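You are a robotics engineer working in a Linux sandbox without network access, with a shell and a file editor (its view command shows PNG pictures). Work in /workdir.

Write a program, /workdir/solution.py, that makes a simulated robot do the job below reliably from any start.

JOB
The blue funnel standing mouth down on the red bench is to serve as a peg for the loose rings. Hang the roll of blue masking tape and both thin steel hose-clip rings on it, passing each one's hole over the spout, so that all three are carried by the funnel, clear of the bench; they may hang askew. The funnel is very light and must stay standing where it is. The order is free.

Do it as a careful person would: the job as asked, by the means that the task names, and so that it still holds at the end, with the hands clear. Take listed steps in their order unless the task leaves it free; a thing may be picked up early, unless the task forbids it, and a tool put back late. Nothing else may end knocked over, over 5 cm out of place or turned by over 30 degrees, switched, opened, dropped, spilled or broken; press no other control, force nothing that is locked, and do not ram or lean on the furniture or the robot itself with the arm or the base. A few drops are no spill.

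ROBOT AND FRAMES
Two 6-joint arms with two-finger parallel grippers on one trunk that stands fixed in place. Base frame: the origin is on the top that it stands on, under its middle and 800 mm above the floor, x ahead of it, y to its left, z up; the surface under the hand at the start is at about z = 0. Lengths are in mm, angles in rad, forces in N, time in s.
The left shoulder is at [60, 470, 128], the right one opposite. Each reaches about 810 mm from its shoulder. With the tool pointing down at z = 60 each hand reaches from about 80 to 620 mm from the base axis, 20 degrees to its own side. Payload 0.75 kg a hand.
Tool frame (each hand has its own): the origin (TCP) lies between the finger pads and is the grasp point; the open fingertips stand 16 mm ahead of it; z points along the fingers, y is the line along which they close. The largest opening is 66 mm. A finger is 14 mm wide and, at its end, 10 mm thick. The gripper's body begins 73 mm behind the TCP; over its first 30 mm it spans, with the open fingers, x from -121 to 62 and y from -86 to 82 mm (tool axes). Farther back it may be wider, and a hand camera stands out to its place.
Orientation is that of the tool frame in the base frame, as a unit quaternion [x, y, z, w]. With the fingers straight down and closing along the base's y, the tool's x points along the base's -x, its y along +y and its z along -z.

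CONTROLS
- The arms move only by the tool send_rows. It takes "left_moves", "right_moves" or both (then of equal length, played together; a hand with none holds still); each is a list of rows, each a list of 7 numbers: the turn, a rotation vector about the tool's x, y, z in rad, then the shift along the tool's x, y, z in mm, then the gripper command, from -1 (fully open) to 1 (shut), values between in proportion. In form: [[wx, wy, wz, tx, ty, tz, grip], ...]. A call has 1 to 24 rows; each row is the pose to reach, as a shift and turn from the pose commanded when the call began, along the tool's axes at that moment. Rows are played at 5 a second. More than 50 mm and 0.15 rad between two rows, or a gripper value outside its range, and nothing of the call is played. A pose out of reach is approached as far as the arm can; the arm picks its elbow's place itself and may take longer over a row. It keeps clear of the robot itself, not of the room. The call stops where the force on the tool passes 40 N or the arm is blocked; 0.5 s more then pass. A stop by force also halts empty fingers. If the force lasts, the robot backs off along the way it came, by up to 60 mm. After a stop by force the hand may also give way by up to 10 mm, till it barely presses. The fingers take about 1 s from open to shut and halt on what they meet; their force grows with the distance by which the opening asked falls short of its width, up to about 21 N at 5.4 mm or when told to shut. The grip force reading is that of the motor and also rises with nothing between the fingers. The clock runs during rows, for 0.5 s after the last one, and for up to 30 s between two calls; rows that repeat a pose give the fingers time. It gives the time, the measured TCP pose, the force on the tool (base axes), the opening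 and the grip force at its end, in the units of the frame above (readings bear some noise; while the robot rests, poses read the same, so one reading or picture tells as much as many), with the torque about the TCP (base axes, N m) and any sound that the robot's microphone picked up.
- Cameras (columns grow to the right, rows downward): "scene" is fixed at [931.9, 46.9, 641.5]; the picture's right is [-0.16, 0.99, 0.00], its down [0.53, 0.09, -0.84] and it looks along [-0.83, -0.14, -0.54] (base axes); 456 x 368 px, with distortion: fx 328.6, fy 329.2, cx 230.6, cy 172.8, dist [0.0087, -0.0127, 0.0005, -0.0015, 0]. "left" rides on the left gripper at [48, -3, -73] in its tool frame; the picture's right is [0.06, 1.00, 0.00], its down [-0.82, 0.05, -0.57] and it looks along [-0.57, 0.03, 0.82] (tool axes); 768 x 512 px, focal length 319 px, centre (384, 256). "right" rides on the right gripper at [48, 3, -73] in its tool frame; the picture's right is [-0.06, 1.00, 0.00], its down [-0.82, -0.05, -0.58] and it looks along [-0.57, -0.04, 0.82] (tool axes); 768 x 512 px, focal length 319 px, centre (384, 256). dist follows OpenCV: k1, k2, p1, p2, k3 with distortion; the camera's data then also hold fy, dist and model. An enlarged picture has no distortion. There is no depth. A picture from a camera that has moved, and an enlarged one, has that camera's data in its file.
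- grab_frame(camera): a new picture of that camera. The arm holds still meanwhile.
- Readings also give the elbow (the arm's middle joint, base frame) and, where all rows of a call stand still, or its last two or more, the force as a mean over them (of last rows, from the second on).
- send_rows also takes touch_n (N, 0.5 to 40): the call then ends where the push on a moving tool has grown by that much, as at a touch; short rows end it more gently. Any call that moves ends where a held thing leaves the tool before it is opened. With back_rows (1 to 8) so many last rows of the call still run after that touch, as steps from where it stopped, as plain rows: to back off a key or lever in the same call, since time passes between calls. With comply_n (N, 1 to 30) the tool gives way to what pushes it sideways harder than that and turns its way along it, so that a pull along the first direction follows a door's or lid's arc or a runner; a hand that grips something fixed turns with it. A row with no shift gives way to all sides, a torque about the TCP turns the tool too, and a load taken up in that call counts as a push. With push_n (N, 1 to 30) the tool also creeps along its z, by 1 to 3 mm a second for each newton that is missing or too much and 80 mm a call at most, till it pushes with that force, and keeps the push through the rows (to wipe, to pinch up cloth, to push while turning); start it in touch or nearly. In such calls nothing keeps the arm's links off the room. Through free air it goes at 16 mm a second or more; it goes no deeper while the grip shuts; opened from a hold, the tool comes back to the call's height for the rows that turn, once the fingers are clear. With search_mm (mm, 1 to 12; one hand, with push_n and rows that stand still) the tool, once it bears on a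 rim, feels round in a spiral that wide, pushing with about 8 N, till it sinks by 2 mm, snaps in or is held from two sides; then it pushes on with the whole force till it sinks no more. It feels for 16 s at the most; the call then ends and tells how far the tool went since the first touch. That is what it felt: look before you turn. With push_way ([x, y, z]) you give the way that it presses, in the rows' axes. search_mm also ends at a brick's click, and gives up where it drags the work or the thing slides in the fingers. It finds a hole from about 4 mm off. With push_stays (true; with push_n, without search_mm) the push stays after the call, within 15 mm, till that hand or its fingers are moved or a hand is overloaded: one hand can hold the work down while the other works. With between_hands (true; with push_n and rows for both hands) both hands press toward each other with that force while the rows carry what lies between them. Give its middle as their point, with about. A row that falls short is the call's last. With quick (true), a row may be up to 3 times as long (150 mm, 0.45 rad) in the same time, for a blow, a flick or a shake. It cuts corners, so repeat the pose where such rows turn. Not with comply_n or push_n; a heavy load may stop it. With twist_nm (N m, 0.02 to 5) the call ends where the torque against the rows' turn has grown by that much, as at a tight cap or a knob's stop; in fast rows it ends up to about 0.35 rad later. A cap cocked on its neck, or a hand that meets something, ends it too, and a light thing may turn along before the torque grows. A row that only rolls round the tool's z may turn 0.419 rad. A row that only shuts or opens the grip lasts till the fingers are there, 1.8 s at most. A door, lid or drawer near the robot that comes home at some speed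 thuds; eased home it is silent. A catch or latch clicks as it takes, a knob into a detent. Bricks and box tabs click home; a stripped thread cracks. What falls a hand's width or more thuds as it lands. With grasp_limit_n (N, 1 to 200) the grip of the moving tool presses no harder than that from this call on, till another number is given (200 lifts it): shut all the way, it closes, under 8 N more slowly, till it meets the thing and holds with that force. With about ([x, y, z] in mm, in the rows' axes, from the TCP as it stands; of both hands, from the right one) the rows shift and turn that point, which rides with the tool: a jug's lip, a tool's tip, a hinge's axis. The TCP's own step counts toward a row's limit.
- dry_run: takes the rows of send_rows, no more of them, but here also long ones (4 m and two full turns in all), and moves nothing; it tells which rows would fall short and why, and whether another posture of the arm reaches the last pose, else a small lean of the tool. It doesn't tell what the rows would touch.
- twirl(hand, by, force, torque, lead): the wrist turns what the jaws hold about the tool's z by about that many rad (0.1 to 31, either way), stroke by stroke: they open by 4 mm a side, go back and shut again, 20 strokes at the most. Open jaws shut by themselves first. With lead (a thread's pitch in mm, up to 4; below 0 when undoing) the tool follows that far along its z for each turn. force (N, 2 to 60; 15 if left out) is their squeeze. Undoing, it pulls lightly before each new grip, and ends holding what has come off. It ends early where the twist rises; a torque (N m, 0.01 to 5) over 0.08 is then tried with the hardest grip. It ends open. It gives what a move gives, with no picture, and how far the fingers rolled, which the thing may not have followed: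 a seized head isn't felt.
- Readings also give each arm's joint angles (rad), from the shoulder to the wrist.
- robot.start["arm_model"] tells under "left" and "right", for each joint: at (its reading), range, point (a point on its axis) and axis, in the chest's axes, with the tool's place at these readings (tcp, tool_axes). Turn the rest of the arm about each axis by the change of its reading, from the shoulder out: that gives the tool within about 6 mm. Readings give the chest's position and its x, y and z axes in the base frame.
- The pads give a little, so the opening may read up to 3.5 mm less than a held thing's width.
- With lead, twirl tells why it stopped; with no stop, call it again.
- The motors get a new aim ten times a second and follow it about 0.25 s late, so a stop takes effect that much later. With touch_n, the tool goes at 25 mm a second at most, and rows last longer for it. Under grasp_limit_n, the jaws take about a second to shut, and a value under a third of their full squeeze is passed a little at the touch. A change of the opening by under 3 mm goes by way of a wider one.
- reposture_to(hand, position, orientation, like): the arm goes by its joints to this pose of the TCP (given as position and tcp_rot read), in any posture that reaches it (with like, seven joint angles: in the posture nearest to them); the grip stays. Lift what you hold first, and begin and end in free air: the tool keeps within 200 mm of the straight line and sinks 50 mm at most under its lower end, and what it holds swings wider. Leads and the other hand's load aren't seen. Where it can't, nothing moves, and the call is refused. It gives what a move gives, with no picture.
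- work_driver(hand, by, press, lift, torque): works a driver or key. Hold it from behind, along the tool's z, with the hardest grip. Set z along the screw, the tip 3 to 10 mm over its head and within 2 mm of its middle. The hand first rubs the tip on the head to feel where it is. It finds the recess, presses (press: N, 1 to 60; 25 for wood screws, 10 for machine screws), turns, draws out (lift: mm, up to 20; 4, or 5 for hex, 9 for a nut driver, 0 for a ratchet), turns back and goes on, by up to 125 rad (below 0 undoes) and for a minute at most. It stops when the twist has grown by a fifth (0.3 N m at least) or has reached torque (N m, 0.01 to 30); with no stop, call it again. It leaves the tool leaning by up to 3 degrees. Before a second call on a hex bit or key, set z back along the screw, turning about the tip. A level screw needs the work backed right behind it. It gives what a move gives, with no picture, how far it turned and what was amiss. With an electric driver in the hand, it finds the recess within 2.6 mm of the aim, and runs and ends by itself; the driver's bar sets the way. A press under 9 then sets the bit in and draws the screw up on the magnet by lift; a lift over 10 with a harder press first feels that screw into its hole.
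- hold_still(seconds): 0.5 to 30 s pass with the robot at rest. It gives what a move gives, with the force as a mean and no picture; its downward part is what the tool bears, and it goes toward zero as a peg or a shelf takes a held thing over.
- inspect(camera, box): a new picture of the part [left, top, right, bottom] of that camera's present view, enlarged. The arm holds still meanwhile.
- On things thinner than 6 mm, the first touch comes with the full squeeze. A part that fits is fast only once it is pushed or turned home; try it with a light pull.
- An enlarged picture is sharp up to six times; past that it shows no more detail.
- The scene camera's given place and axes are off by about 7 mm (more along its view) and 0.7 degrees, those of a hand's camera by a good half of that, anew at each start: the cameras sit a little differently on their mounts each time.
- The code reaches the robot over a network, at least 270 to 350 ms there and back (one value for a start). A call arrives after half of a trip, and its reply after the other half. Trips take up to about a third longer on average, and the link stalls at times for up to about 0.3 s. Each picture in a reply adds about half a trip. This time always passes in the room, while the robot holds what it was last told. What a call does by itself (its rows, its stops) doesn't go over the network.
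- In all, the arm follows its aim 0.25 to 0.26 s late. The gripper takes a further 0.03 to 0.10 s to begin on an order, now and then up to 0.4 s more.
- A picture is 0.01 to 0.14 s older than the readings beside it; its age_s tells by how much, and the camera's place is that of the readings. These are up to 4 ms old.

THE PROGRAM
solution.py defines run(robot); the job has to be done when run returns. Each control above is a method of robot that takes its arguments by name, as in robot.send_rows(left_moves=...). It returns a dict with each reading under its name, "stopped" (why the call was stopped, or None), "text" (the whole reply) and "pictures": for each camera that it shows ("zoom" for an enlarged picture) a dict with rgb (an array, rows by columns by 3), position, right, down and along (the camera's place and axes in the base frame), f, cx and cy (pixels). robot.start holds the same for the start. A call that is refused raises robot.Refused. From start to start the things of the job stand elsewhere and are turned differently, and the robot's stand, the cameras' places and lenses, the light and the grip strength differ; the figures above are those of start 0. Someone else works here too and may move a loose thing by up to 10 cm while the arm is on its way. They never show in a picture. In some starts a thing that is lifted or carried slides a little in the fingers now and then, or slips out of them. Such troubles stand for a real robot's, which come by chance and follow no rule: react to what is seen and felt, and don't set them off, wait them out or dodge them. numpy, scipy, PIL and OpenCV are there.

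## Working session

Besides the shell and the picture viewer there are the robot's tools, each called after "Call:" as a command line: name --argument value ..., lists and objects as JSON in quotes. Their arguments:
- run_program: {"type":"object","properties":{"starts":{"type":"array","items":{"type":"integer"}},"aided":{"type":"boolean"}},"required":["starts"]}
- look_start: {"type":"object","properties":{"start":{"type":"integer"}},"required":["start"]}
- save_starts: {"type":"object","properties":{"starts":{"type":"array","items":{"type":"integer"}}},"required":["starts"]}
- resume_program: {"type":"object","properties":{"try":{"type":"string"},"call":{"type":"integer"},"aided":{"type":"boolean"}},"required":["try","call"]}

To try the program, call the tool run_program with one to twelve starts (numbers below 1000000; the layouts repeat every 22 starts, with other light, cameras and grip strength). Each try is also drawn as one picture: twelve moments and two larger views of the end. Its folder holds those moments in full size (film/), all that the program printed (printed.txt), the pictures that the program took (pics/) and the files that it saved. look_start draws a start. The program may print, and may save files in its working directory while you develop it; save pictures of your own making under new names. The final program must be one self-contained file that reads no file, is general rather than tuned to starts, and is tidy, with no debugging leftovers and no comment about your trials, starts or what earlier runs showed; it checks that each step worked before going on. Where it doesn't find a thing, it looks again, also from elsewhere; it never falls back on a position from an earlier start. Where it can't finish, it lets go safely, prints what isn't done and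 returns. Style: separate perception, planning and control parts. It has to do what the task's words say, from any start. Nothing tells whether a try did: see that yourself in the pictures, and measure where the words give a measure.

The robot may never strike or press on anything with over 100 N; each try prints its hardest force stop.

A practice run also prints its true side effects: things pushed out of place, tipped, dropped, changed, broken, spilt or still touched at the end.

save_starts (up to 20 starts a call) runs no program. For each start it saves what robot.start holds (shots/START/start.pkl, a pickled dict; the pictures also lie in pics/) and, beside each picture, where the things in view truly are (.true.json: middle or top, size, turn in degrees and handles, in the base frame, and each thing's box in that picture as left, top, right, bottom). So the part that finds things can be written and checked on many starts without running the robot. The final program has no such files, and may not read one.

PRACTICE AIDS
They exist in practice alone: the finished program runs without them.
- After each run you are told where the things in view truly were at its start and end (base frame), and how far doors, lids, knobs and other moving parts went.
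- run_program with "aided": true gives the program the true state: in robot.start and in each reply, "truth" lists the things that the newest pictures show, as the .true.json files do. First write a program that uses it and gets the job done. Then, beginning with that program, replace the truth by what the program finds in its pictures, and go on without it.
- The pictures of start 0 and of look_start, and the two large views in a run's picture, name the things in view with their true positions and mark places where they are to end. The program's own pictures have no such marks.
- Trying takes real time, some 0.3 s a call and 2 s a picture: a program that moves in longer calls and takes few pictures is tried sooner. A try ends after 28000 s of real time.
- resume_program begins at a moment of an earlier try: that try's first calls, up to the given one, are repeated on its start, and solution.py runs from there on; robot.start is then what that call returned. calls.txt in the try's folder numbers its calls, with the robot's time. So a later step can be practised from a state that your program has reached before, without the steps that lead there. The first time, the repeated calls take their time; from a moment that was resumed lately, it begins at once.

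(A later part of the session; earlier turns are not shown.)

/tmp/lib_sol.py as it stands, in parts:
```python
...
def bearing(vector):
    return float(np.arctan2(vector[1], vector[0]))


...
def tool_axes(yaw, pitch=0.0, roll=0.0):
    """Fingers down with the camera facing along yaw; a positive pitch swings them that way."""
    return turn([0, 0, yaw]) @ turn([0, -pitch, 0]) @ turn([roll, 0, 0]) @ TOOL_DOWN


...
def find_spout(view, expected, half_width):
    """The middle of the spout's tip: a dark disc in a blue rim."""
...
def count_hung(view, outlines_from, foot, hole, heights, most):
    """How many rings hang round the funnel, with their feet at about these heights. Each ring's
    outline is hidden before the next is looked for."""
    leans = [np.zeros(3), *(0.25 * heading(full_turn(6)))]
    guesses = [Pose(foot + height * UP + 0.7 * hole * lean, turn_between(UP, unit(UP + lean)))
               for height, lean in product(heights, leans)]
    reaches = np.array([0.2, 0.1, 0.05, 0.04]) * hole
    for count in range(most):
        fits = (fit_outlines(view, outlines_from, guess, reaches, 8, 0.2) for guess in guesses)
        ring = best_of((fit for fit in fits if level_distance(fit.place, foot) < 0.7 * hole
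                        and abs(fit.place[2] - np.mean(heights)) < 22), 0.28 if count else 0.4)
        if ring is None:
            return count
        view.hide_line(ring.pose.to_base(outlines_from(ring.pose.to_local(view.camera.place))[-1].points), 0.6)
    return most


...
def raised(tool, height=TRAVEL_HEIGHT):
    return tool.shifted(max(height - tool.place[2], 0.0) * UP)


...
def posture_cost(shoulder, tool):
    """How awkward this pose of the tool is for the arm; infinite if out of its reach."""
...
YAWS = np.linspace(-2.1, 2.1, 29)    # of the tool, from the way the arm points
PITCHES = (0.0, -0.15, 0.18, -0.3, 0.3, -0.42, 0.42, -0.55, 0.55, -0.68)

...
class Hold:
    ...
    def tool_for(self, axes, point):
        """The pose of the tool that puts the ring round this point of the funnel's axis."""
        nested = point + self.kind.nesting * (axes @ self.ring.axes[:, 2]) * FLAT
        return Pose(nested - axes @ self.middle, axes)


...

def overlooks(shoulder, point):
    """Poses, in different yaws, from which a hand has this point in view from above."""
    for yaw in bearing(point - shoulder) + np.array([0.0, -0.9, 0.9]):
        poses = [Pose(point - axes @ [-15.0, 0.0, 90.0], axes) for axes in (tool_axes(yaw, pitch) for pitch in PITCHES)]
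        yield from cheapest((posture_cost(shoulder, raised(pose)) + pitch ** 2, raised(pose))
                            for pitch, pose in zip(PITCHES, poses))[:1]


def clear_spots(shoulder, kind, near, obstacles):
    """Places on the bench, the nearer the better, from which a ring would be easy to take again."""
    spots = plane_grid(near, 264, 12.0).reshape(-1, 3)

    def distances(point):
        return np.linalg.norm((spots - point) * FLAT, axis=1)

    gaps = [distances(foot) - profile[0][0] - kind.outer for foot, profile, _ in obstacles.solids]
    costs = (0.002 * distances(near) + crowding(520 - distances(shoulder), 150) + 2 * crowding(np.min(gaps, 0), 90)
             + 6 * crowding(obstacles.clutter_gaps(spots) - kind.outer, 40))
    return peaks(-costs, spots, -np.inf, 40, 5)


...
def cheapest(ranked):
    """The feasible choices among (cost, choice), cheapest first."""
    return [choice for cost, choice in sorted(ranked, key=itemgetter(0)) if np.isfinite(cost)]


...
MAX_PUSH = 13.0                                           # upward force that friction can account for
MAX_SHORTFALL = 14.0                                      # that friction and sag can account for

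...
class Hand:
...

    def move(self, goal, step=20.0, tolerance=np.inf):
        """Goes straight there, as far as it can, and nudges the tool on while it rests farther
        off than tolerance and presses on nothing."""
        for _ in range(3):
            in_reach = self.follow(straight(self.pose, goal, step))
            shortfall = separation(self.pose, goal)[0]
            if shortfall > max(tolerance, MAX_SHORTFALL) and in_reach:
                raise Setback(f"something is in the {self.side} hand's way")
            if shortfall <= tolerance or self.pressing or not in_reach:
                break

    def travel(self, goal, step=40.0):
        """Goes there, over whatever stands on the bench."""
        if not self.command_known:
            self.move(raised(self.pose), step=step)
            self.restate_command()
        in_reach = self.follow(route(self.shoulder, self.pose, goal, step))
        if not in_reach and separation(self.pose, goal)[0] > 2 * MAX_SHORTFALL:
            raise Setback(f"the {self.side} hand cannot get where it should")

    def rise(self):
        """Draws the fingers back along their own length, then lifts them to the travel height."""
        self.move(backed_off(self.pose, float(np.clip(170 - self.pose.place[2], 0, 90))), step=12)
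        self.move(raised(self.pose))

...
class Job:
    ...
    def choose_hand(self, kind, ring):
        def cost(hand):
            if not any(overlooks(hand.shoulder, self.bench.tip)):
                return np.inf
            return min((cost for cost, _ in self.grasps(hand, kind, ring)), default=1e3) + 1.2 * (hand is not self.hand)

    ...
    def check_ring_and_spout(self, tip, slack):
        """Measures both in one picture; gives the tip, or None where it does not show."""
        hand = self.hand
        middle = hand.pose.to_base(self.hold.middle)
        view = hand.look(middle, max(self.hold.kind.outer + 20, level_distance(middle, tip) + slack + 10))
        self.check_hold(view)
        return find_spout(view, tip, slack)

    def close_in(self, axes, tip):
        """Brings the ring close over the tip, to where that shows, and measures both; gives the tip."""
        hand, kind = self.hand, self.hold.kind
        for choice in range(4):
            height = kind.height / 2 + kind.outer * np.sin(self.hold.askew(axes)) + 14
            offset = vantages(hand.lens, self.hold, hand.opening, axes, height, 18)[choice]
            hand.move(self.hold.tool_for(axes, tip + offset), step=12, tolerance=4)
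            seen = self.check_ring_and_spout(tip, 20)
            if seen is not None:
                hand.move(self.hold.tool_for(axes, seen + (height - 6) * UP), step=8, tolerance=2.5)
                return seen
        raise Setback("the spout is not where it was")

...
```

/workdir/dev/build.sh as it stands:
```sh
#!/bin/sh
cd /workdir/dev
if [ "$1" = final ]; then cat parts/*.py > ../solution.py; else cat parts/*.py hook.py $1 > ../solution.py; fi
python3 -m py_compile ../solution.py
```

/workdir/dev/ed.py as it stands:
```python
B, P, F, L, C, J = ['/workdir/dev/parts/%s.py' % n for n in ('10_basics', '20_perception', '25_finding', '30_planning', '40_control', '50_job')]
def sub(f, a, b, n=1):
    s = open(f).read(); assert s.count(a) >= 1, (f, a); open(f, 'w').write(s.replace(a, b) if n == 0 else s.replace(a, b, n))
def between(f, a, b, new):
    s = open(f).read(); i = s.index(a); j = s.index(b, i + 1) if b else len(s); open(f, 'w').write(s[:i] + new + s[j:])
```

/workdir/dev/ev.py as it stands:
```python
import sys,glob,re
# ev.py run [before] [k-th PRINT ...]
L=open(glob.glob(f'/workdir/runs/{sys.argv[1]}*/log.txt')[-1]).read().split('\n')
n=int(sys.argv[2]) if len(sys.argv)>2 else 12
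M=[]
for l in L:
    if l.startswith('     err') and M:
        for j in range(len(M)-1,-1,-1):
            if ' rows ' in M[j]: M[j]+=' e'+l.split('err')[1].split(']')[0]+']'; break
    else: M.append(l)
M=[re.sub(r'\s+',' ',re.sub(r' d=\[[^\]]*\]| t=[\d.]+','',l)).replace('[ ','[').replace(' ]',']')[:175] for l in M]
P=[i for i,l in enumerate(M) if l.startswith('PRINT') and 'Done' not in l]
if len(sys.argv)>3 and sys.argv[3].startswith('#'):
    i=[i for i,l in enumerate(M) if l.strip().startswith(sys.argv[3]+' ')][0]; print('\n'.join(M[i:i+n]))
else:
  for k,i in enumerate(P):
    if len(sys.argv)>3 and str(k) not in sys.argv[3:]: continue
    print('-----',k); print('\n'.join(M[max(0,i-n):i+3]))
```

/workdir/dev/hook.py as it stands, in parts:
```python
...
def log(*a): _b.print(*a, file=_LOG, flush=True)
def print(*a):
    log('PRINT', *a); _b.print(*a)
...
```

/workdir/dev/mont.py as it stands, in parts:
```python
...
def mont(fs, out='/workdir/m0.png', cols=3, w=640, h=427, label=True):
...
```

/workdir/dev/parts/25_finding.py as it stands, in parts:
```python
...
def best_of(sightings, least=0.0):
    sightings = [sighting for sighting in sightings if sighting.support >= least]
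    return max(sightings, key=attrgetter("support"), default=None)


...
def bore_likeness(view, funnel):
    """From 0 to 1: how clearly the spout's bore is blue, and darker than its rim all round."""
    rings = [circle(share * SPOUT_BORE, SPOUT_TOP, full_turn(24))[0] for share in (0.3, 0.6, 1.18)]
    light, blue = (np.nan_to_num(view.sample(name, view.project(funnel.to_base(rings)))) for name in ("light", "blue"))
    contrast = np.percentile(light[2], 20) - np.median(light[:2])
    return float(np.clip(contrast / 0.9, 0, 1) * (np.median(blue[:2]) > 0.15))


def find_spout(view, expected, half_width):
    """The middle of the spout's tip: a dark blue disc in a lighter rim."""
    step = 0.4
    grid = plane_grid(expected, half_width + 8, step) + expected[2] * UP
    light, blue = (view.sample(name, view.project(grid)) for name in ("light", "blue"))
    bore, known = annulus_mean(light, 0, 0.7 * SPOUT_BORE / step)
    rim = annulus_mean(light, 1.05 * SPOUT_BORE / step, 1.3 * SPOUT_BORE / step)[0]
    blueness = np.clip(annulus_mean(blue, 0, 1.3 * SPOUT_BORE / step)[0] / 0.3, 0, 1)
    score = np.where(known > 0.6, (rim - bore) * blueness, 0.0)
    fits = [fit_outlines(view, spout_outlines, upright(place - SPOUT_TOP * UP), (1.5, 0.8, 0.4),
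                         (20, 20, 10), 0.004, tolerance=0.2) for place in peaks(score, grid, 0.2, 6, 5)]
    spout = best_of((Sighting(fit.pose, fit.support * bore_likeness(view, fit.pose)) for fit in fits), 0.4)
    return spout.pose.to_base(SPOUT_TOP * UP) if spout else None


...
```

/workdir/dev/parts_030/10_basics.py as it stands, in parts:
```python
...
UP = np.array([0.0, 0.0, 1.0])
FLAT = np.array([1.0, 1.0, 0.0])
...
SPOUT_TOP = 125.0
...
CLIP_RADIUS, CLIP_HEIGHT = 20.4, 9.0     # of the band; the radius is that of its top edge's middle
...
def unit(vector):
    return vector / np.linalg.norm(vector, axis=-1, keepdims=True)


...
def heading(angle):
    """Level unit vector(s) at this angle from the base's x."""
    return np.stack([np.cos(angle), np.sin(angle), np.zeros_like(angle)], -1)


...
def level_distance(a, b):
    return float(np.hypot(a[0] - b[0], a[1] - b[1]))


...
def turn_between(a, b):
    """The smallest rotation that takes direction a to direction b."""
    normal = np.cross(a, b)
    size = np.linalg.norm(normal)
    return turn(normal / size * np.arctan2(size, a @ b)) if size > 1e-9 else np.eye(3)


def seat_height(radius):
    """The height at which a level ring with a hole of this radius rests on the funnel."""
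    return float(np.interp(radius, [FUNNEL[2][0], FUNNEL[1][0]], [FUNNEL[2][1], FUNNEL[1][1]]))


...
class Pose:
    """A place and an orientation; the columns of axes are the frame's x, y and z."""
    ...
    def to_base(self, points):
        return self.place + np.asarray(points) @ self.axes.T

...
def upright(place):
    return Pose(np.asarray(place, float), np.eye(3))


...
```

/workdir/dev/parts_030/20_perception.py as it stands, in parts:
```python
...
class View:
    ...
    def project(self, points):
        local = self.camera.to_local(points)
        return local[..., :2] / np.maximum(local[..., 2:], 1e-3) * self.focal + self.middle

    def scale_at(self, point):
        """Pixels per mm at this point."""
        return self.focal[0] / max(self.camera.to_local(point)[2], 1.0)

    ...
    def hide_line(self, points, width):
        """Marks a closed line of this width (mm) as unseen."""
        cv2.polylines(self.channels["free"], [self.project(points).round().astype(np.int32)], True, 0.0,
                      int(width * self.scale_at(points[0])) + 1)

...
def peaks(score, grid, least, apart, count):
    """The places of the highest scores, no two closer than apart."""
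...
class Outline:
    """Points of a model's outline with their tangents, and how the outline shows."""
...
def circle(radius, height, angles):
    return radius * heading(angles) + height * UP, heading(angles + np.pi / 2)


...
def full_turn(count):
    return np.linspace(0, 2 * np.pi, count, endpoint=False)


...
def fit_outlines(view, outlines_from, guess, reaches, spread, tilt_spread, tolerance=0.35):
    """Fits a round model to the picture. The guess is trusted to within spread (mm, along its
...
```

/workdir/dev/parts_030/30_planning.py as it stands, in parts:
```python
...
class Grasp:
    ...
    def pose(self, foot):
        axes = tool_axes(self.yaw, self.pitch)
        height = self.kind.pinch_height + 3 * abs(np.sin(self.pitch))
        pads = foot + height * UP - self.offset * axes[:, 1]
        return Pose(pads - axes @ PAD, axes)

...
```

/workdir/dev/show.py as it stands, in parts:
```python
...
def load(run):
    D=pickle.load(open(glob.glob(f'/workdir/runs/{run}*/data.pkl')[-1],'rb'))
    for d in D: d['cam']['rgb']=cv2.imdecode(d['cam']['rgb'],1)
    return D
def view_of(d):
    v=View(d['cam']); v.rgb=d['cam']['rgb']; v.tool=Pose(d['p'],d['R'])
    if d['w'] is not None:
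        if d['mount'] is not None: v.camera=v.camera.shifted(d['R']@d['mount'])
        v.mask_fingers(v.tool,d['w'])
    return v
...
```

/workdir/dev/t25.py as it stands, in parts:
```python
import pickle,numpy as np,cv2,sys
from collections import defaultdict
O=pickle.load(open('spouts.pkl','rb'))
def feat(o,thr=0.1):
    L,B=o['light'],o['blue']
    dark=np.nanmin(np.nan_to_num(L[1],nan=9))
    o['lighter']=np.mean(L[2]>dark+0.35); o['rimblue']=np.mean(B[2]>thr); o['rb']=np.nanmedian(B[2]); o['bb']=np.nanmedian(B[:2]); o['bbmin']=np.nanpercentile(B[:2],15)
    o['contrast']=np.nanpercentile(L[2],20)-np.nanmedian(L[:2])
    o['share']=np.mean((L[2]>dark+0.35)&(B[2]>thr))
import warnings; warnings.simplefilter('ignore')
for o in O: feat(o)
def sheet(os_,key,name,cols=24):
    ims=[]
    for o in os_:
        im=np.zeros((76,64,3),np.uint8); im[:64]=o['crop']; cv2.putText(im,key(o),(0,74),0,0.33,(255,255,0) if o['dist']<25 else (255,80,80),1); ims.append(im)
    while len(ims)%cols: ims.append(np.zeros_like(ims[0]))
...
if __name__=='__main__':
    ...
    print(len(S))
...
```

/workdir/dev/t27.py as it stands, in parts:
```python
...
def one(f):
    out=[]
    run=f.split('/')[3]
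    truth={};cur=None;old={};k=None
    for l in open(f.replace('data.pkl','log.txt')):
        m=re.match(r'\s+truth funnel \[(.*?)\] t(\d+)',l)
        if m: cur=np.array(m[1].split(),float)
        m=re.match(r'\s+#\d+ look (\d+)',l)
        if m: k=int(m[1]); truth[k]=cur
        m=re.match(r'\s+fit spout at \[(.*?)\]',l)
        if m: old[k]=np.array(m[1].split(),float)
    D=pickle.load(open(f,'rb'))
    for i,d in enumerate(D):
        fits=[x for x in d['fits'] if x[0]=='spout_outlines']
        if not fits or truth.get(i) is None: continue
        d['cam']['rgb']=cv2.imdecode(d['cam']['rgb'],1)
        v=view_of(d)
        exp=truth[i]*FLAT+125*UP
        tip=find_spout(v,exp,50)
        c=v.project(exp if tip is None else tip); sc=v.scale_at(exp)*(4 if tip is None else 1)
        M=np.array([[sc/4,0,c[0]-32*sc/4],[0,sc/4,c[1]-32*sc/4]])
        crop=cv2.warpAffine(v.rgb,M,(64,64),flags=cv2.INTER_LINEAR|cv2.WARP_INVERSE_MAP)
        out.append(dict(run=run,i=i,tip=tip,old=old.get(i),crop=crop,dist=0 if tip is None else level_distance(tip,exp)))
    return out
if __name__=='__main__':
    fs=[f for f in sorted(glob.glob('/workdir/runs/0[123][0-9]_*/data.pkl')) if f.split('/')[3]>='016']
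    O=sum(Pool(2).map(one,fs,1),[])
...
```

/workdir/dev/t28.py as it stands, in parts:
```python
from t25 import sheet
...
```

View /workdir/m0.png

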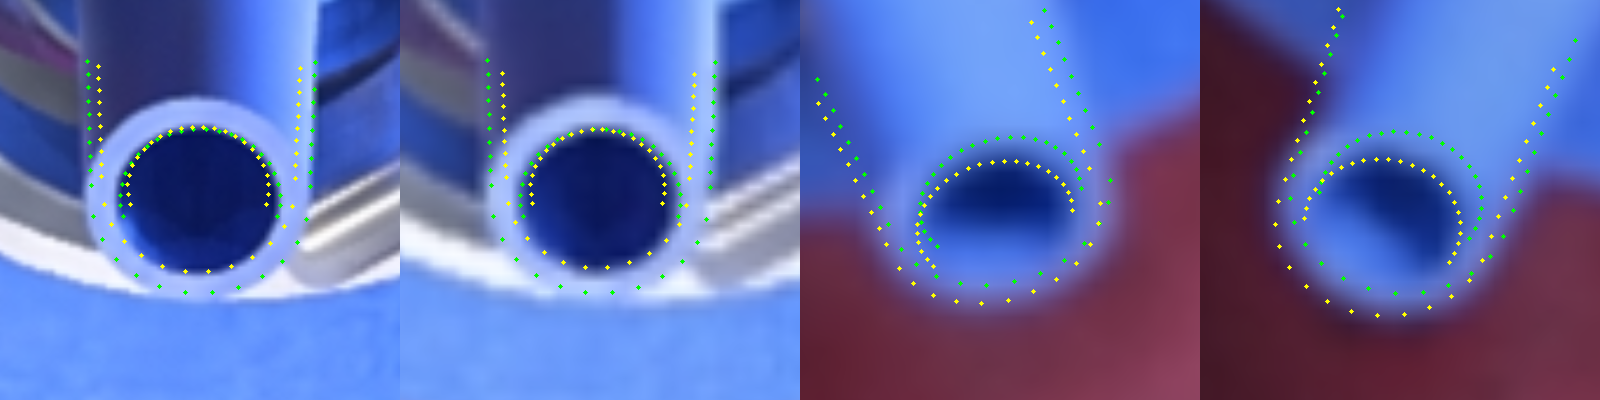

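```bash
cd /workdir/dev; cat > /tmp/e.py <<'EOF'
import sys; sys.path.insert(0,'/workdir/dev')
from ed import *
sub(F,'''    fits = [fit_outlines(view, spout_outlines, upright(place - SPOUT_TOP * UP), (1.5, 0.8, 0.4),
                         (20, 20, 10), 0.004, tolerance=0.2) for place in peaks(score, grid, 0.2, 6, 5)]
''','''    fits = [fit_outlines(view, spout_outlines, upright(place - SPOUT_TOP * UP), reaches, (20, 20, 10), 0.004, 0.2)
            for place, reaches in product(peaks(score, grid, 0.2, 6, 4), ((1.5, 0.8, 0.4), (0.5, 0.3)))]
''')
sub(F,"- np.median(light[:2])","- np.percentile(light[:2], 40)")
EOF
python3 /tmp/e.py; cp spouts2.pkl spouts2a.pkl; time OMP_NUM_THREADS=1 python3 t27.py; python3 t28.py; python3 - <<'EOF'
import pickle,numpy as np
A=pickle.load(open('spouts2a.pkl','rb'));B=pickle.load(open('spouts2.pkl','rb'))
d=[(np.linalg.norm(a['tip']-b['tip']),a['run'],a['i'],a['tip'].round(1),b['tip'].round(1)) for a,b in zip(A,B) if a['tip'] is not None and b['tip'] is not None]
print(np.percentile([x[0] for x in d],[50,75,90,98,100]))
for x in sorted(d,key=lambda x:-x[0])[:10]: print(x)
EOF
```

```text
369 16 38 4 75
[ 0.          0.59820909  2.1844542   9.37267776 31.89981487]
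(np.float64(31.89981486819714), '030_start56', 108, array([245.1,  99.4,  97. ]), array([232.1, 101.3, 126.1]))
(np.float64(28.011462082154978), '030_start56', 159, array([244. ,  99.1,  98.1]), array([233. , 101.5, 123.8]))
(np.float64(19.02442597398377), '030_start51', 65, array([196.,  71.,  98.]), array([201.4,  58.3, 111.1]))
(np.float64(18.96969035430012), '017_start5', 53, array([205. , 133.8, 104.1]), array([202.4, 120.1, 116.8]))
(np.float64(17.345015098063495), '030_start59', 44, array([181.1,  94.1,  97. ]), array([180.6,  82.3, 109.8]))
(np.float64(16.255860219483584), '017_start13', 48, array([192.8,  85.9, 138.5]), array([197.3,  75.2, 127. ]))
(np.float64(13.571056152366863), '017_start13', 15, array([196.3,  80.7, 132.3]), array([195.2,  74.7, 120.1]))
(np.float64(10.213263778768168), '030_start56', 62, array([239.2,  96.6, 102.5]), array([234.9, 100.7, 110.8]))
(np.float64(9.66163925956407), '030_start48', 23, array([217.5, 108.8, 110. ]), array([216.5, 102.2, 117. ]))
(np.float64(8.457632997988783), '017_start13', 58, array([195.8,  84.6, 129.6]), array([198. ,  80.5, 122.5]))
real	2m44.314s
user	5m21.811s
sys	0m2.264s
```

View /workdir/m0.png

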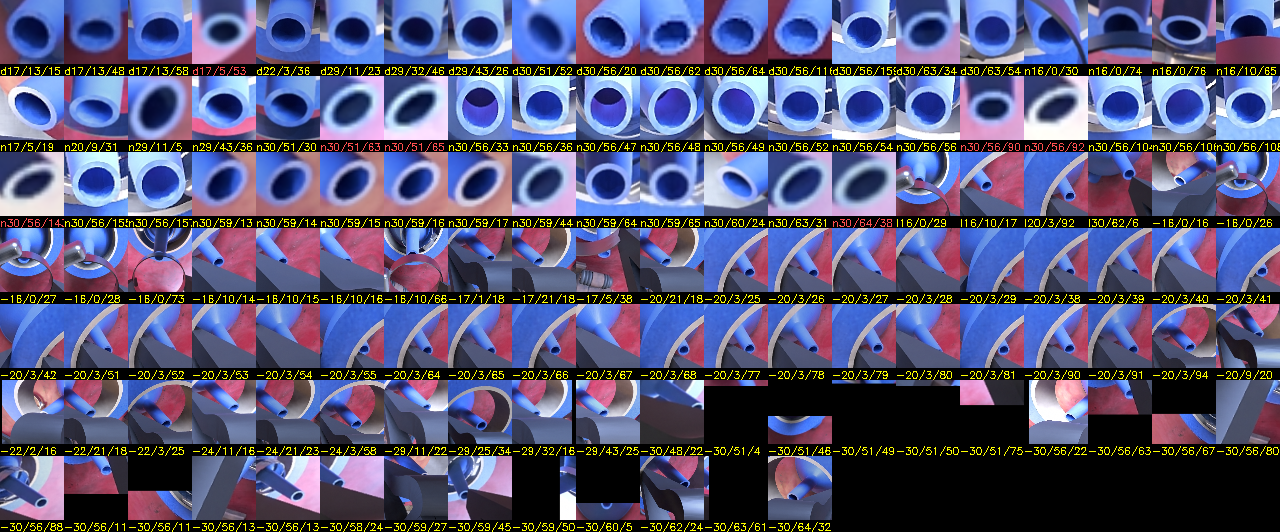

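```bash
cd /workdir/dev; python3 - <<'EOF'
import pickle,numpy as np,re
np.set_printoptions(precision=1,suppress=True)
B=pickle.load(open('spouts2.pkl','rb'))
ctx={}
for run in {b['run'] for b in B}:
    st=''
    for l in open(f'/workdir/runs/{run}/log.txt'):
        if l.startswith('> '): st=l.split()[1]
        if l.startswith('< '): st='after_'+l.split()[1]
        m=re.match(r'\s+#\d+ look (\d+)',l)
        if m: ctx[run,int(m[1])]=st
from collections import defaultdict
G=defaultdict(list)
for b in B:
    if b['tip'] is not None: G[ctx[b['run'],b['i']]].append((b['tip'][2],b['run'],b['i']))
for k,v in G.items():
    z=[x[0] for x in v]; print(k,len(v),np.percentile(z,[0,2,10,50,90,98,100]), [(r,i,round(a)) for a,r,i in v if abs(a-124)>9] if 'close' in k else '')
EOF
```

```text
carry_to_spout 97 [ 97.9 101.9 111.9 120.4 124.7 129.4 134.6] 
line_up 11 [118.1 118.4 119.5 122.2 124.4 126.9 127.5] 
inspect_funnel 125 [112.2 113.9 116.7 123.1 127.7 128.7 129.9] 
after_line_up 4 [120.7 120.8 121.1 122.8 123.5 123.5 123.5] 
close_in 87 [115.4 116.1 117.7 123.4 128.8 131.1 131.3] []
after_close_in 59 [117.7 119.4 120.5 124.1 126.9 131.6 132. ] []
survey 30 [ 82.2  84.9  95.5 111.  120.4 125.  127.2] 
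look_with_funnel 6 [114.7 115.1 116.8 121.9 122.4 122.7 122.8] 
after_let_go 3 [104.  104.8 108.  124.1 125.5 125.7 125.8] 
after_inspect_funnel 1 [122.2 122.2 122.2 122.2 122.2 122.2 122.2] 
```

```bash
cd /workdir/runs; sed -n 284,308p 030_start51/log.txt | cut -c1-170; cd ../dev; python3 show.py 030_start51 39-44 3
```

```text
     err [-0.3  0.1 -1.2] [0.1 0.2 0.1]
> let_go
  #110 rows l n=3 d=[0. 0. 0.] t=230.4 p=[230.5  61.   94.6] w=65.9 F=[ 2. -3.  5.] 
      truth hose clip [211.  61.  65.] t20 [229.  58.  73.] t33
  #111 rows l n=11 d=[  0.4   0.5 -91.5] t=233.5 p=[238.3  57.4 165.1] w=65.9 F=[-2.  2. -8.] 
     err [ 0.8 -0.4 -4.5] [ 0.6 -0.1 -0. ]
  #112 rows l n=4 d=[  3.9   0.3 -34.7] t=235.1 p=[238.5  57.8 199.4] w=65.9 F=[-1.  2. -9.] 
     err [ 0.2  0.4 -0.6] [0.1 0.1 0.1]
< let_go  cpu 0.0
> inspect_funnel hose clip
  #113 rows l n=13 d=[25.1 14.5 -7.9] t=238.6 p=[223.6  80.5 216. ] w=65.9 F=[  7. -17.   6.] 
     err [0.5 1.2 1. ] [ 0.1 -0.5  0.2]
  #114 look 42 zoom
     fit spout at [235.1  64.9 117.1] | in tool [-18.1   2.7  99.2]
  #115 rows l n=15 d=[-10.5  10.3  11.4] t=244.4 p=[234.9  78.3 215.7] w=65.9 F=[-5. 16. -7.] 
     err [-1.3 -0.3  0.7] [-0.2  0.   0. ]
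  #116 look 43 zoom
     fit spout at [232.   62.4 114.6] | in tool [-15.2   3.6 101.2]
  #117 rows l n=24 d=[-17.4 -17.9   4.9] t=251.7 p=[212.5  69.9 212.9] w=65.9 F=[ 2. -3.  5.] 
  #118 rows l n=2 d=[ 0.  0. -0.] t=252.9 p=[212.3  69.9 212.6] w=65.9 F=[ 2. -3.  4.] 
     err [-2.2  0.3 -2.4] [ 0.6  0.4 -0.2]
  #119 look 44 zoom
     fit spout at [233.5  67.8 120.8] | in tool [-21.9   2.9  91.7]
< inspect_funnel 1 cpu 4.0
PRINT Trying again: the hose clip is not seen on the funnel.
```

View /workdir/m0.png

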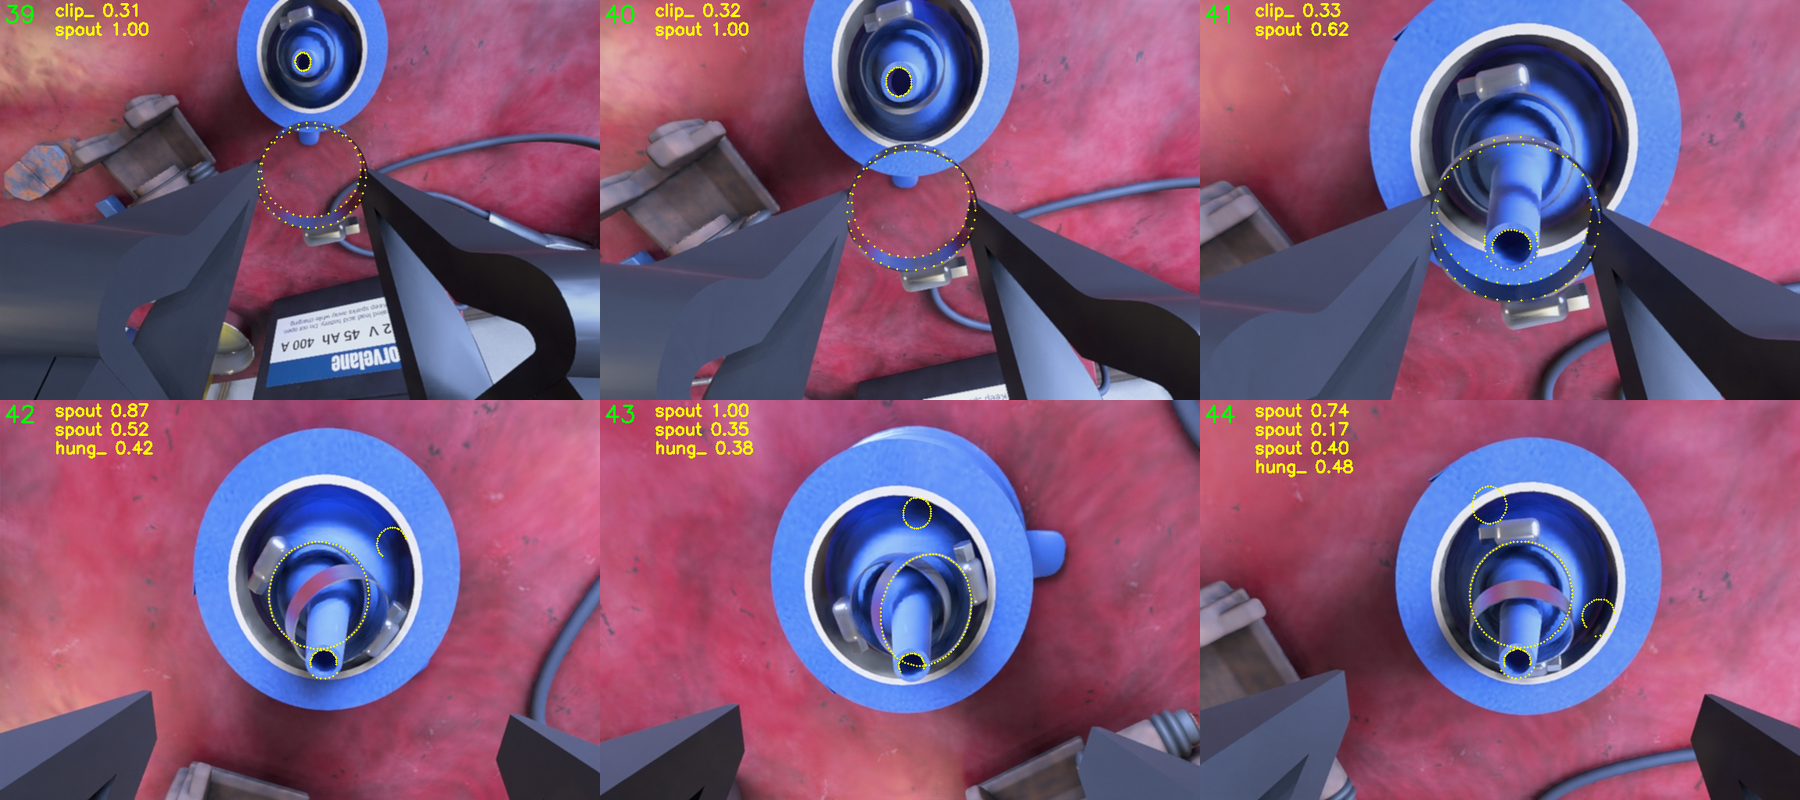

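```bash
cd /workdir/dev; cat > t29.py <<'EOF'
from show import *
import re
B={(b['run'],b['i']):b['tip'] for b in pickle.load(open('spouts2.pkl','rb'))}
out=[]
for f in sorted(glob.glob('/workdir/runs/0[123][0-9]_*/data.pkl')):
    run=f.split('/')[3]
    if run<'017': continue
    st='';fun=None;clips=[];want={};tape=None
    for l in open(f.replace('data.pkl','log.txt')):
        if l.startswith('> '): st=l.split()[1]
        if l.startswith('< ') or l.startswith('PRINT'): st=''
        m=re.match(r'\s+truth (funnel|hose clip|masking tape) (.*)',l)
        if m:
            v=[(np.array(a.split(),float),int(t)) for a,t in re.findall(r'\[(.*?)\] t(\d+)',m[2])]
            if m[1]=='funnel': fun=v[0][0]
            elif m[1]=='hose clip': clips=v
            else: tape=v[0][0]
        m=re.match(r'\s+#\d+ look (\d+) zoom',l)
        if m and st=='inspect_funnel' and fun is not None: want[int(m[1])]=([(c,t) for c,t in clips if c[2]>50 and level_distance(c,fun)<35],tape[2]>30)
    D=pickle.load(open(f,'rb'))
    for i,(cl,tp) in want.items():
        tip=B.get((run,i))
        if tip is None: continue
        out.append(dict(run=run,i=i,d=D[i],tip=tip,clips=cl,tape=tp))
pickle.dump(out,open('hung.pkl','wb'))
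from collections import Counter
print(Counter((len(o['clips']),o['tape']) for o in out)); print(sorted(t for o in out for c,t in o['clips']))
EOF
python3 t29.py; cat > t30.py <<'EOF'
from show import *
from multiprocessing import Pool
O=pickle.load(open('hung.pkl','rb'))
def getview(o):
    d=dict(o['d']); d['cam']=dict(d['cam']); d['cam']['rgb']=cv2.imdecode(d['cam']['rgb'],1)
    v=view_of(d); tip,eye=o['tip'],v.camera.place
    return v,(eye + (tip - eye) * (eye[2] - SPOUT_TOP) / (eye[2] - tip[2])) * FLAT
if __name__=='__main__':
    ims=[]
    for o in [o for o in O if len(o['clips'])==2][:60]:
        v,foot=getview(o); p=foot+75*UP
        c=v.project(p); k=180/(90*v.scale_at(p))
        M=np.array([[1/k,0,c[0]-90/k],[0,1/k,c[1]-90/k]])
        ims.append(cv2.warpAffine(v.rgb,M,(180,180),flags=cv2.INTER_AREA|cv2.WARP_INVERSE_MAP))
    mont(ims,cols=10,w=180,h=180)
EOF
python3 t30.py
```

```text
Counter({(2, np.True_): 40, (1, np.True_): 39, (0, np.True_): 30})
[5, 5, 5, 6, 6, 8, 9, 9, 9, 9, 10, 11, 11, 11, 13, 13, 14, 14, 14, 14, 14, 14, 14, 14, 15, 16, 16, 16, 17, 17, 17, 17, 17, 17, 17, 17, 17, 18, 18, 18, 18, 18, 19, 19, 19, 19, 19, 19, 19, 19, 20, 20, 20, 20, 20, 20, 21, 21, 21, 21, 21, 21, 21, 21, 21, 21, 22, 22, 22, 22, 22, 22, 22, 22, 22, 22, 22, 22, 22, 22, 22, 22, 22, 22, 22, 22, 22, 22, 23, 23, 23, 23, 24, 24, 29, 33, 33, 33, 33, 33, 33, 33, 33, 34, 35, 35, 35, 35, 35, 35, 35, 35, 35, 87, 87, 87, 165, 165, 169]
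```

View /workdir/m0.png

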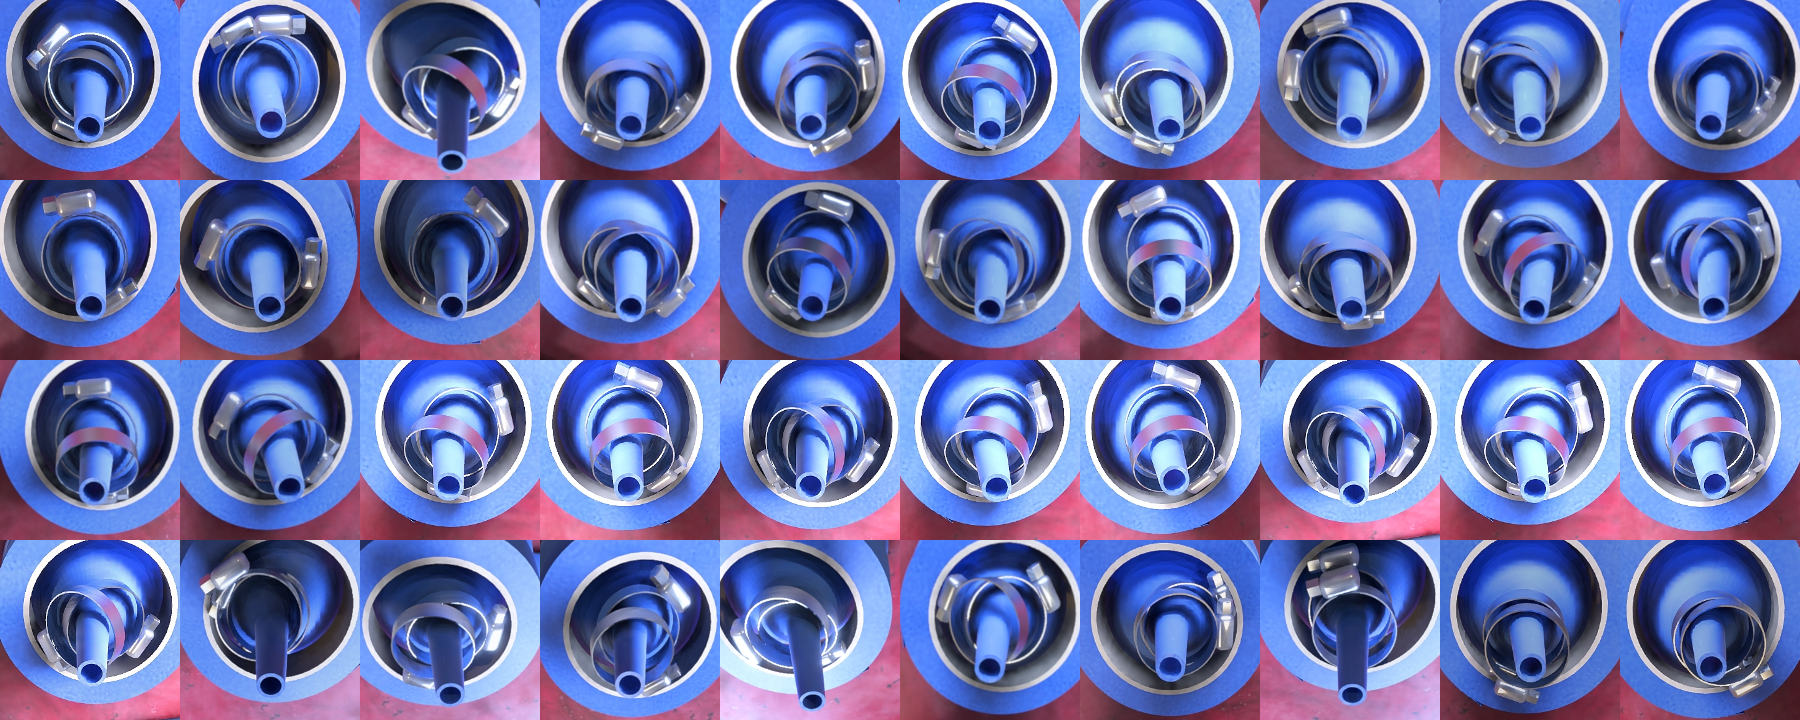

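```bash
cd /workdir/dev; cat > t31.py <<'EOF'
from t30 import *
def supports(view, foot, leans, off, hide, rise, maxoff):
    hole=20.; heights=seat_height(20)+9*np.arange(2)
    def outl(eye): return [Outline(*circle(CLIP_RADIUS, CLIP_HEIGHT, full_turn(90)), rise, ridge=True)]
    guesses = [Pose(foot + height * UP + off * hole * lean, turn_between(UP, unit(UP + lean))) for height, lean in product(heights, leans)]
    reaches = np.array([0.2, 0.1, 0.05, 0.04]) * hole
    out=[]
    for count in range(2):
        fits = (fit_outlines(view, outl, guess, reaches, 8, 0.2) for guess in guesses)
        ring = best_of((fit for fit in fits if level_distance(fit.place, foot) < maxoff * hole and abs(fit.place[2] - np.mean(heights)) < 22))
        if ring is None: out.append(0); continue
        out.append(ring.support)
        view.hide_line(ring.pose.to_base(outl(0)[-1].points), hide)
    return out
L0=[np.zeros(3), *(0.25 * heading(full_turn(6)))]
L1=[*(0.2 * heading(full_turn(5))),*(0.55 * heading(full_turn(10)))]
V={'old':(L0,0.7,0.6,{'pale':0.12},0.7),'wide':(L1,0.7,0.6,{'pale':0.12},0.8),'wide.08':(L1,0.7,0.6,{'pale':0.08},0.8)}
def one(o):
    return {k:supports(*getview(o),*a) for k,a in V.items()}
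def report(R,keys):
    for k in keys:
        print(k)
        for n in range(3):
            S=np.array([r[k] for r,o in zip(R,O) if len(o['clips'])==n and all(t<60 or t>120 for c,t in o['clips'])])
            print('  ',n,'s1',np.percentile(S[:,0],[0,5,20,50,80,95,100]),'s2',np.percentile(S[:,1],[0,5,20,50,80,95,100]))
if __name__=='__main__':
    R=Pool(2).map(one,O); report(R,V)
EOF
time OMP_NUM_THREADS=1 python3 t31.py
```

```text
old
   0 s1 [0. 0. 0. 0. 0. 0. 0.] s2 [0. 0. 0. 0. 0. 0. 0.]
   1 s1 [0.48 0.51 0.63 0.74 0.79 0.84 0.84] s2 [0.   0.   0.   0.   0.14 0.21 0.23]
   2 s1 [0.38 0.43 0.48 0.59 0.69 0.74 0.8 ] s2 [0.12 0.14 0.28 0.41 0.47 0.52 0.61]
wide
   0 s1 [0.   0.   0.   0.   0.12 0.17 0.21] s2 [0. 0. 0. 0. 0. 0. 0.]
   1 s1 [0.5  0.52 0.63 0.74 0.79 0.84 0.84] s2 [0.   0.   0.   0.11 0.17 0.21 0.28]
   2 s1 [0.38 0.43 0.48 0.6  0.69 0.74 0.8 ] s2 [0.16 0.24 0.29 0.41 0.48 0.53 0.63]
wide.08
   0 s1 [0.   0.   0.   0.13 0.17 0.19 0.22] s2 [0.   0.   0.   0.   0.   0.09 0.14]
   1 s1 [0.54 0.57 0.69 0.77 0.8  0.85 0.86] s2 [0.   0.06 0.13 0.19 0.27 0.3  0.37]
   2 s1 [0.46 0.48 0.53 0.63 0.71 0.77 0.81] s2 [0.18 0.3  0.36 0.47 0.54 0.59 0.63]
real	4m32.080s
user	8m51.803s
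sys	0m0.628s
```

```bash
cd /workdir/dev; cat > /tmp/e.py <<'EOF'
import sys; sys.path.insert(0,'/workdir/dev')
from ed import *
sub(F,"leans = [np.zeros(3), *(0.25 * heading(full_turn(6)))]","leans = [*(0.2 * heading(full_turn(5))), *(0.55 * heading(full_turn(8)))]")
sub(F,"if level_distance(fit.place, foot) < 0.7 * hole","if level_distance(fit.place, foot) < 0.8 * hole")
sub(F,"0.28 if count else 0.4)","0.3 if count else 0.36)")
between(L,"def overlooks(shoulder, point):","def clear_spots(",'''def overlooks(shoulder, point):
    """Poses in different yaws from which a hand has this point in view, the steepest view first."""
    sight, ranked = np.array([-15.0, 0.0, 90.0]), []
    for yaw in bearing(point - shoulder) + np.array([0.0, -1.1, 1.1]):
        poses = [raised(Pose(point - axes @ sight, axes)) for axes in (tool_axes(yaw, pitch) for pitch in PITCHES)]
        costs = [posture_cost(shoulder, pose) + 2 * (pitch - PLUMB_PITCH) ** 2 for pitch, pose in zip(PITCHES, poses)]
        ranked.append((min(costs), poses[np.argmin(costs)]))
    return cheapest(ranked)


''')
sub(L,"PITCHES = (0.0,","PLUMB_PITCH = -0.37                  # at which the camera is straight above what it overlooks\nPITCHES = (0.0,")
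sub(J,"if not any(overlooks(hand.shoulder, self.bench.tip)):","if not overlooks(hand.shoulder, self.bench.tip):")
sub(C,"MAX_SHORTFALL = 14.0                                      # that friction and sag can account for",
      "MAX_SAG = 0.036                                           # of the whole arm, that friction can account for")
sub(C,'''    def move(self, goal, step=20.0, tolerance=np.inf):''','''    def play(self):
        """How far from its goal friction alone may leave the tool."""
        return MAX_SAG * max(level_distance(self.pose.place, self.shoulder), 400.0)

    def move(self, goal, step=20.0, tolerance=np.inf):''')
sub(C,"max(tolerance, MAX_SHORTFALL)","max(tolerance, self.play())")
sub(C,"2 * MAX_SHORTFALL","2 * self.play()")
sub(C,'''    def rise(self):''','''    def come_down(self, goal, step, tolerance):
        """Reaches the goal from straight above, since the tool may sag on a way sideways."""
        self.travel(raised(goal, goal.place[2] + 25), step=20)
        self.move(goal, step, tolerance)

    def rise(self):''')
sub(J,"hand.move(self.hold.tool_for(axes, tip + offset), step=12, tolerance=4)","hand.come_down(self.hold.tool_for(axes, tip + offset), step=12, tolerance=4)")
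sub(J,"hand.move(self.hold.tool_for(axes, seen + (height - 6) * UP), step=8, tolerance=2.5)","hand.come_down(self.hold.tool_for(axes, seen + (height - 6) * UP), step=8, tolerance=2.5)")
sub(J,"        return find_spout(view, tip, slack)\n","        seen = find_spout(view, tip, slack)\n        return seen if seen is not None and abs(seen[2] - SPOUT_TOP) < 15 else None\n")
EOF
python3 /tmp/e.py; ./build.sh; cat parts/*.py > /tmp/lib_sol.py; cd /tmp; python3 - <<'EOF'
from lib_sol import *
np.set_printoptions(precision=2,suppress=True)
for sh in ([60,470,128.],[60,-470,128.]):
  for p in ([220,50,125.],[165,75,125.],[230,95,125.]):
    print(sh[1],p,[(round(bearing(-o.axes[:,0]),2),round(float(np.arcsin(-o.axes[2,0])),2),int(o.place[2])) for o in overlooks(np.array(sh),np.array(p))])
EOF
```

```text
470 [220, 50, 125.0] [(-1.21, -0.15, 216), (-2.31, -0.15, 216), (-0.11, -0.15, 216)]
470 [165, 75, 125.0] [(-0.21, -0.42, 213), (-1.31, -0.3, 215), (-2.41, -0.3, 215)]
470 [230, 95, 125.0] [(-2.25, -0.42, 213), (-0.05, -0.42, 213), (-1.15, -0.15, 216)]
-470 [220, 50, 125.0] [(1.27, 0.18, 210), (0.17, 0.18, 210), (2.37, 0.18, 210)]
-470 [165, 75, 125.0] [(1.38, 0.18, 210), (2.48, 0.3, 206), (0.28, 0.3, 206)]
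-470 [230, 95, 125.0] [(1.28, 0.3, 206), (2.38, 0.55, 200), (0.18, 0.55, 200)]
```

```bash
cd /workdir/dev; sed -i 's/np.array(\[0.0, -1.1, 1.1\])/np.array([0.0, -1.4, 1.4])/' parts/30_planning.py; ./build.sh; cat parts/*.py > /tmp/lib_sol.py; cd /tmp; python3 - <<'EOF'
from lib_sol import *
for sh in ([60,470,128.],[60,-470,128.]):
  for p in ([220,50,125.],[165,75,125.],[230,95,125.]):
    print(sh[1],p,[(round(bearing(-o.axes[:,0]),2),round(float(np.arcsin(-o.axes[2,0])),2),int(o.place[2])) for o in overlooks(np.array(sh),np.array(p))])
EOF
cd /workdir/runs; python3 ../dev/ev.py 030_start63 8 | cut -c1-150
```

```text
470 [220, 50, 125.0] [(-2.61, -0.3, 215), (0.19, -0.3, 215), (-1.21, -0.15, 216)]
470 [165, 75, 125.0] [(-1.31, -0.3, 215), (0.09, -0.42, 213), (-2.71, -0.3, 215)]
470 [230, 95, 125.0] [(-1.15, -0.15, 216), (-2.55, -0.42, 213), (0.25, -0.42, 213)]
-470 [220, 50, 125.0] [(1.27, 0.18, 210), (2.67, 0.42, 201), (-0.13, 0.42, 201)]
-470 [165, 75, 125.0] [(1.38, 0.18, 210)]
-470 [230, 95, 125.0] [(1.28, 0.3, 206)]
----- 0
 truth masking tape [254. 253. 46.] t0
 #30 look 13 zoom
 fit held s=0.24 at [253.5 250.6 33.9] tilt [-0.5 0.9] | in tool [-0. -46.4 25.5] [-0.9 0.]
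< pick cpu 6.1
> carry_to_spout
 #32 rows l n=19 p=[293.5 276.2 168.5] w=8.1 F=[2. -1. 6.] stopped in row 8 (left hand): the held thing left the tool; the commanded pose is now the m
 TEXT []
 truth masking tape [265. 257. 13.] t0
PRINT Trying again: stopped in row 8 (left hand): the held thing left the tool.
> let_go
 #33 rows l n=3 p=[293.7 276.6 167.6] w=25.9 F=[1. -2. 6.] 
----- 1
 truth hose clip [112. -120. 13.] t11 [44. 185. 6.] t0
 truth hose clip [115. -114. 6.] t0 [44. 185. 6.] t0
 #110 look 43 zoom
 fit held s=0.21 at [130.3 -123.7 29.5] tilt [-18. -0.8] | in tool [17.1 -1.6 20.8] [-21. -0.9]
< pick cpu 22.2
> carry_to_spout
 #112 rows r n=24 p=[115.9 -127.6 52.4] w=30.1 F=[0. 0. -0.] stopped in row 1 (right hand): the held thing left the tool; the commanded pose is now th
 TEXT []
PRINT Trying again: stopped in row 1 (right hand): the held thing left the tool.
> let_go
 #113 rows r n=3 p=[116. -127.5 52.4] w=65.8 F=[1. 1. 1.] 
----- 2
< choose_grasp yaw -0.12 pitch 0.18 off 5 room 16 cpu 0.7
 #165 rows r n=19 p=[111.3 -109.1 127.3] w=65.8 F=[-0. 2. 6.] e [-1.3 -1.5 -2.5]
 #166 look 59 zoom
 fit clip s=0.91 at [116.6 -127. 5.] tilt [3.9 5.9] | in tool [13.5 -3.1 123.2] [-12.8 -0.3]
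 #167 rows r n=8 p=[119.5 -116.1 65.5] w=65.8 F=[-0. 2. 5.] e [-0.5 -2.3 -2.1]
 truth hose clip [145. -162. 6.] t0 [186. 76. 65.] t14
 truth hose clip [156. -179. 6.] t0 [186. 76. 65.] t14
 #168 look 60 zoom
PRINT Trying again: the hose clip is not where it was.
> let_go
 #169 rows r n=13 p=[108.4 -104.5 147.6] w=65.8 F=[1. 1. -7.] e [-0.9 -0.1 -6.8]
```

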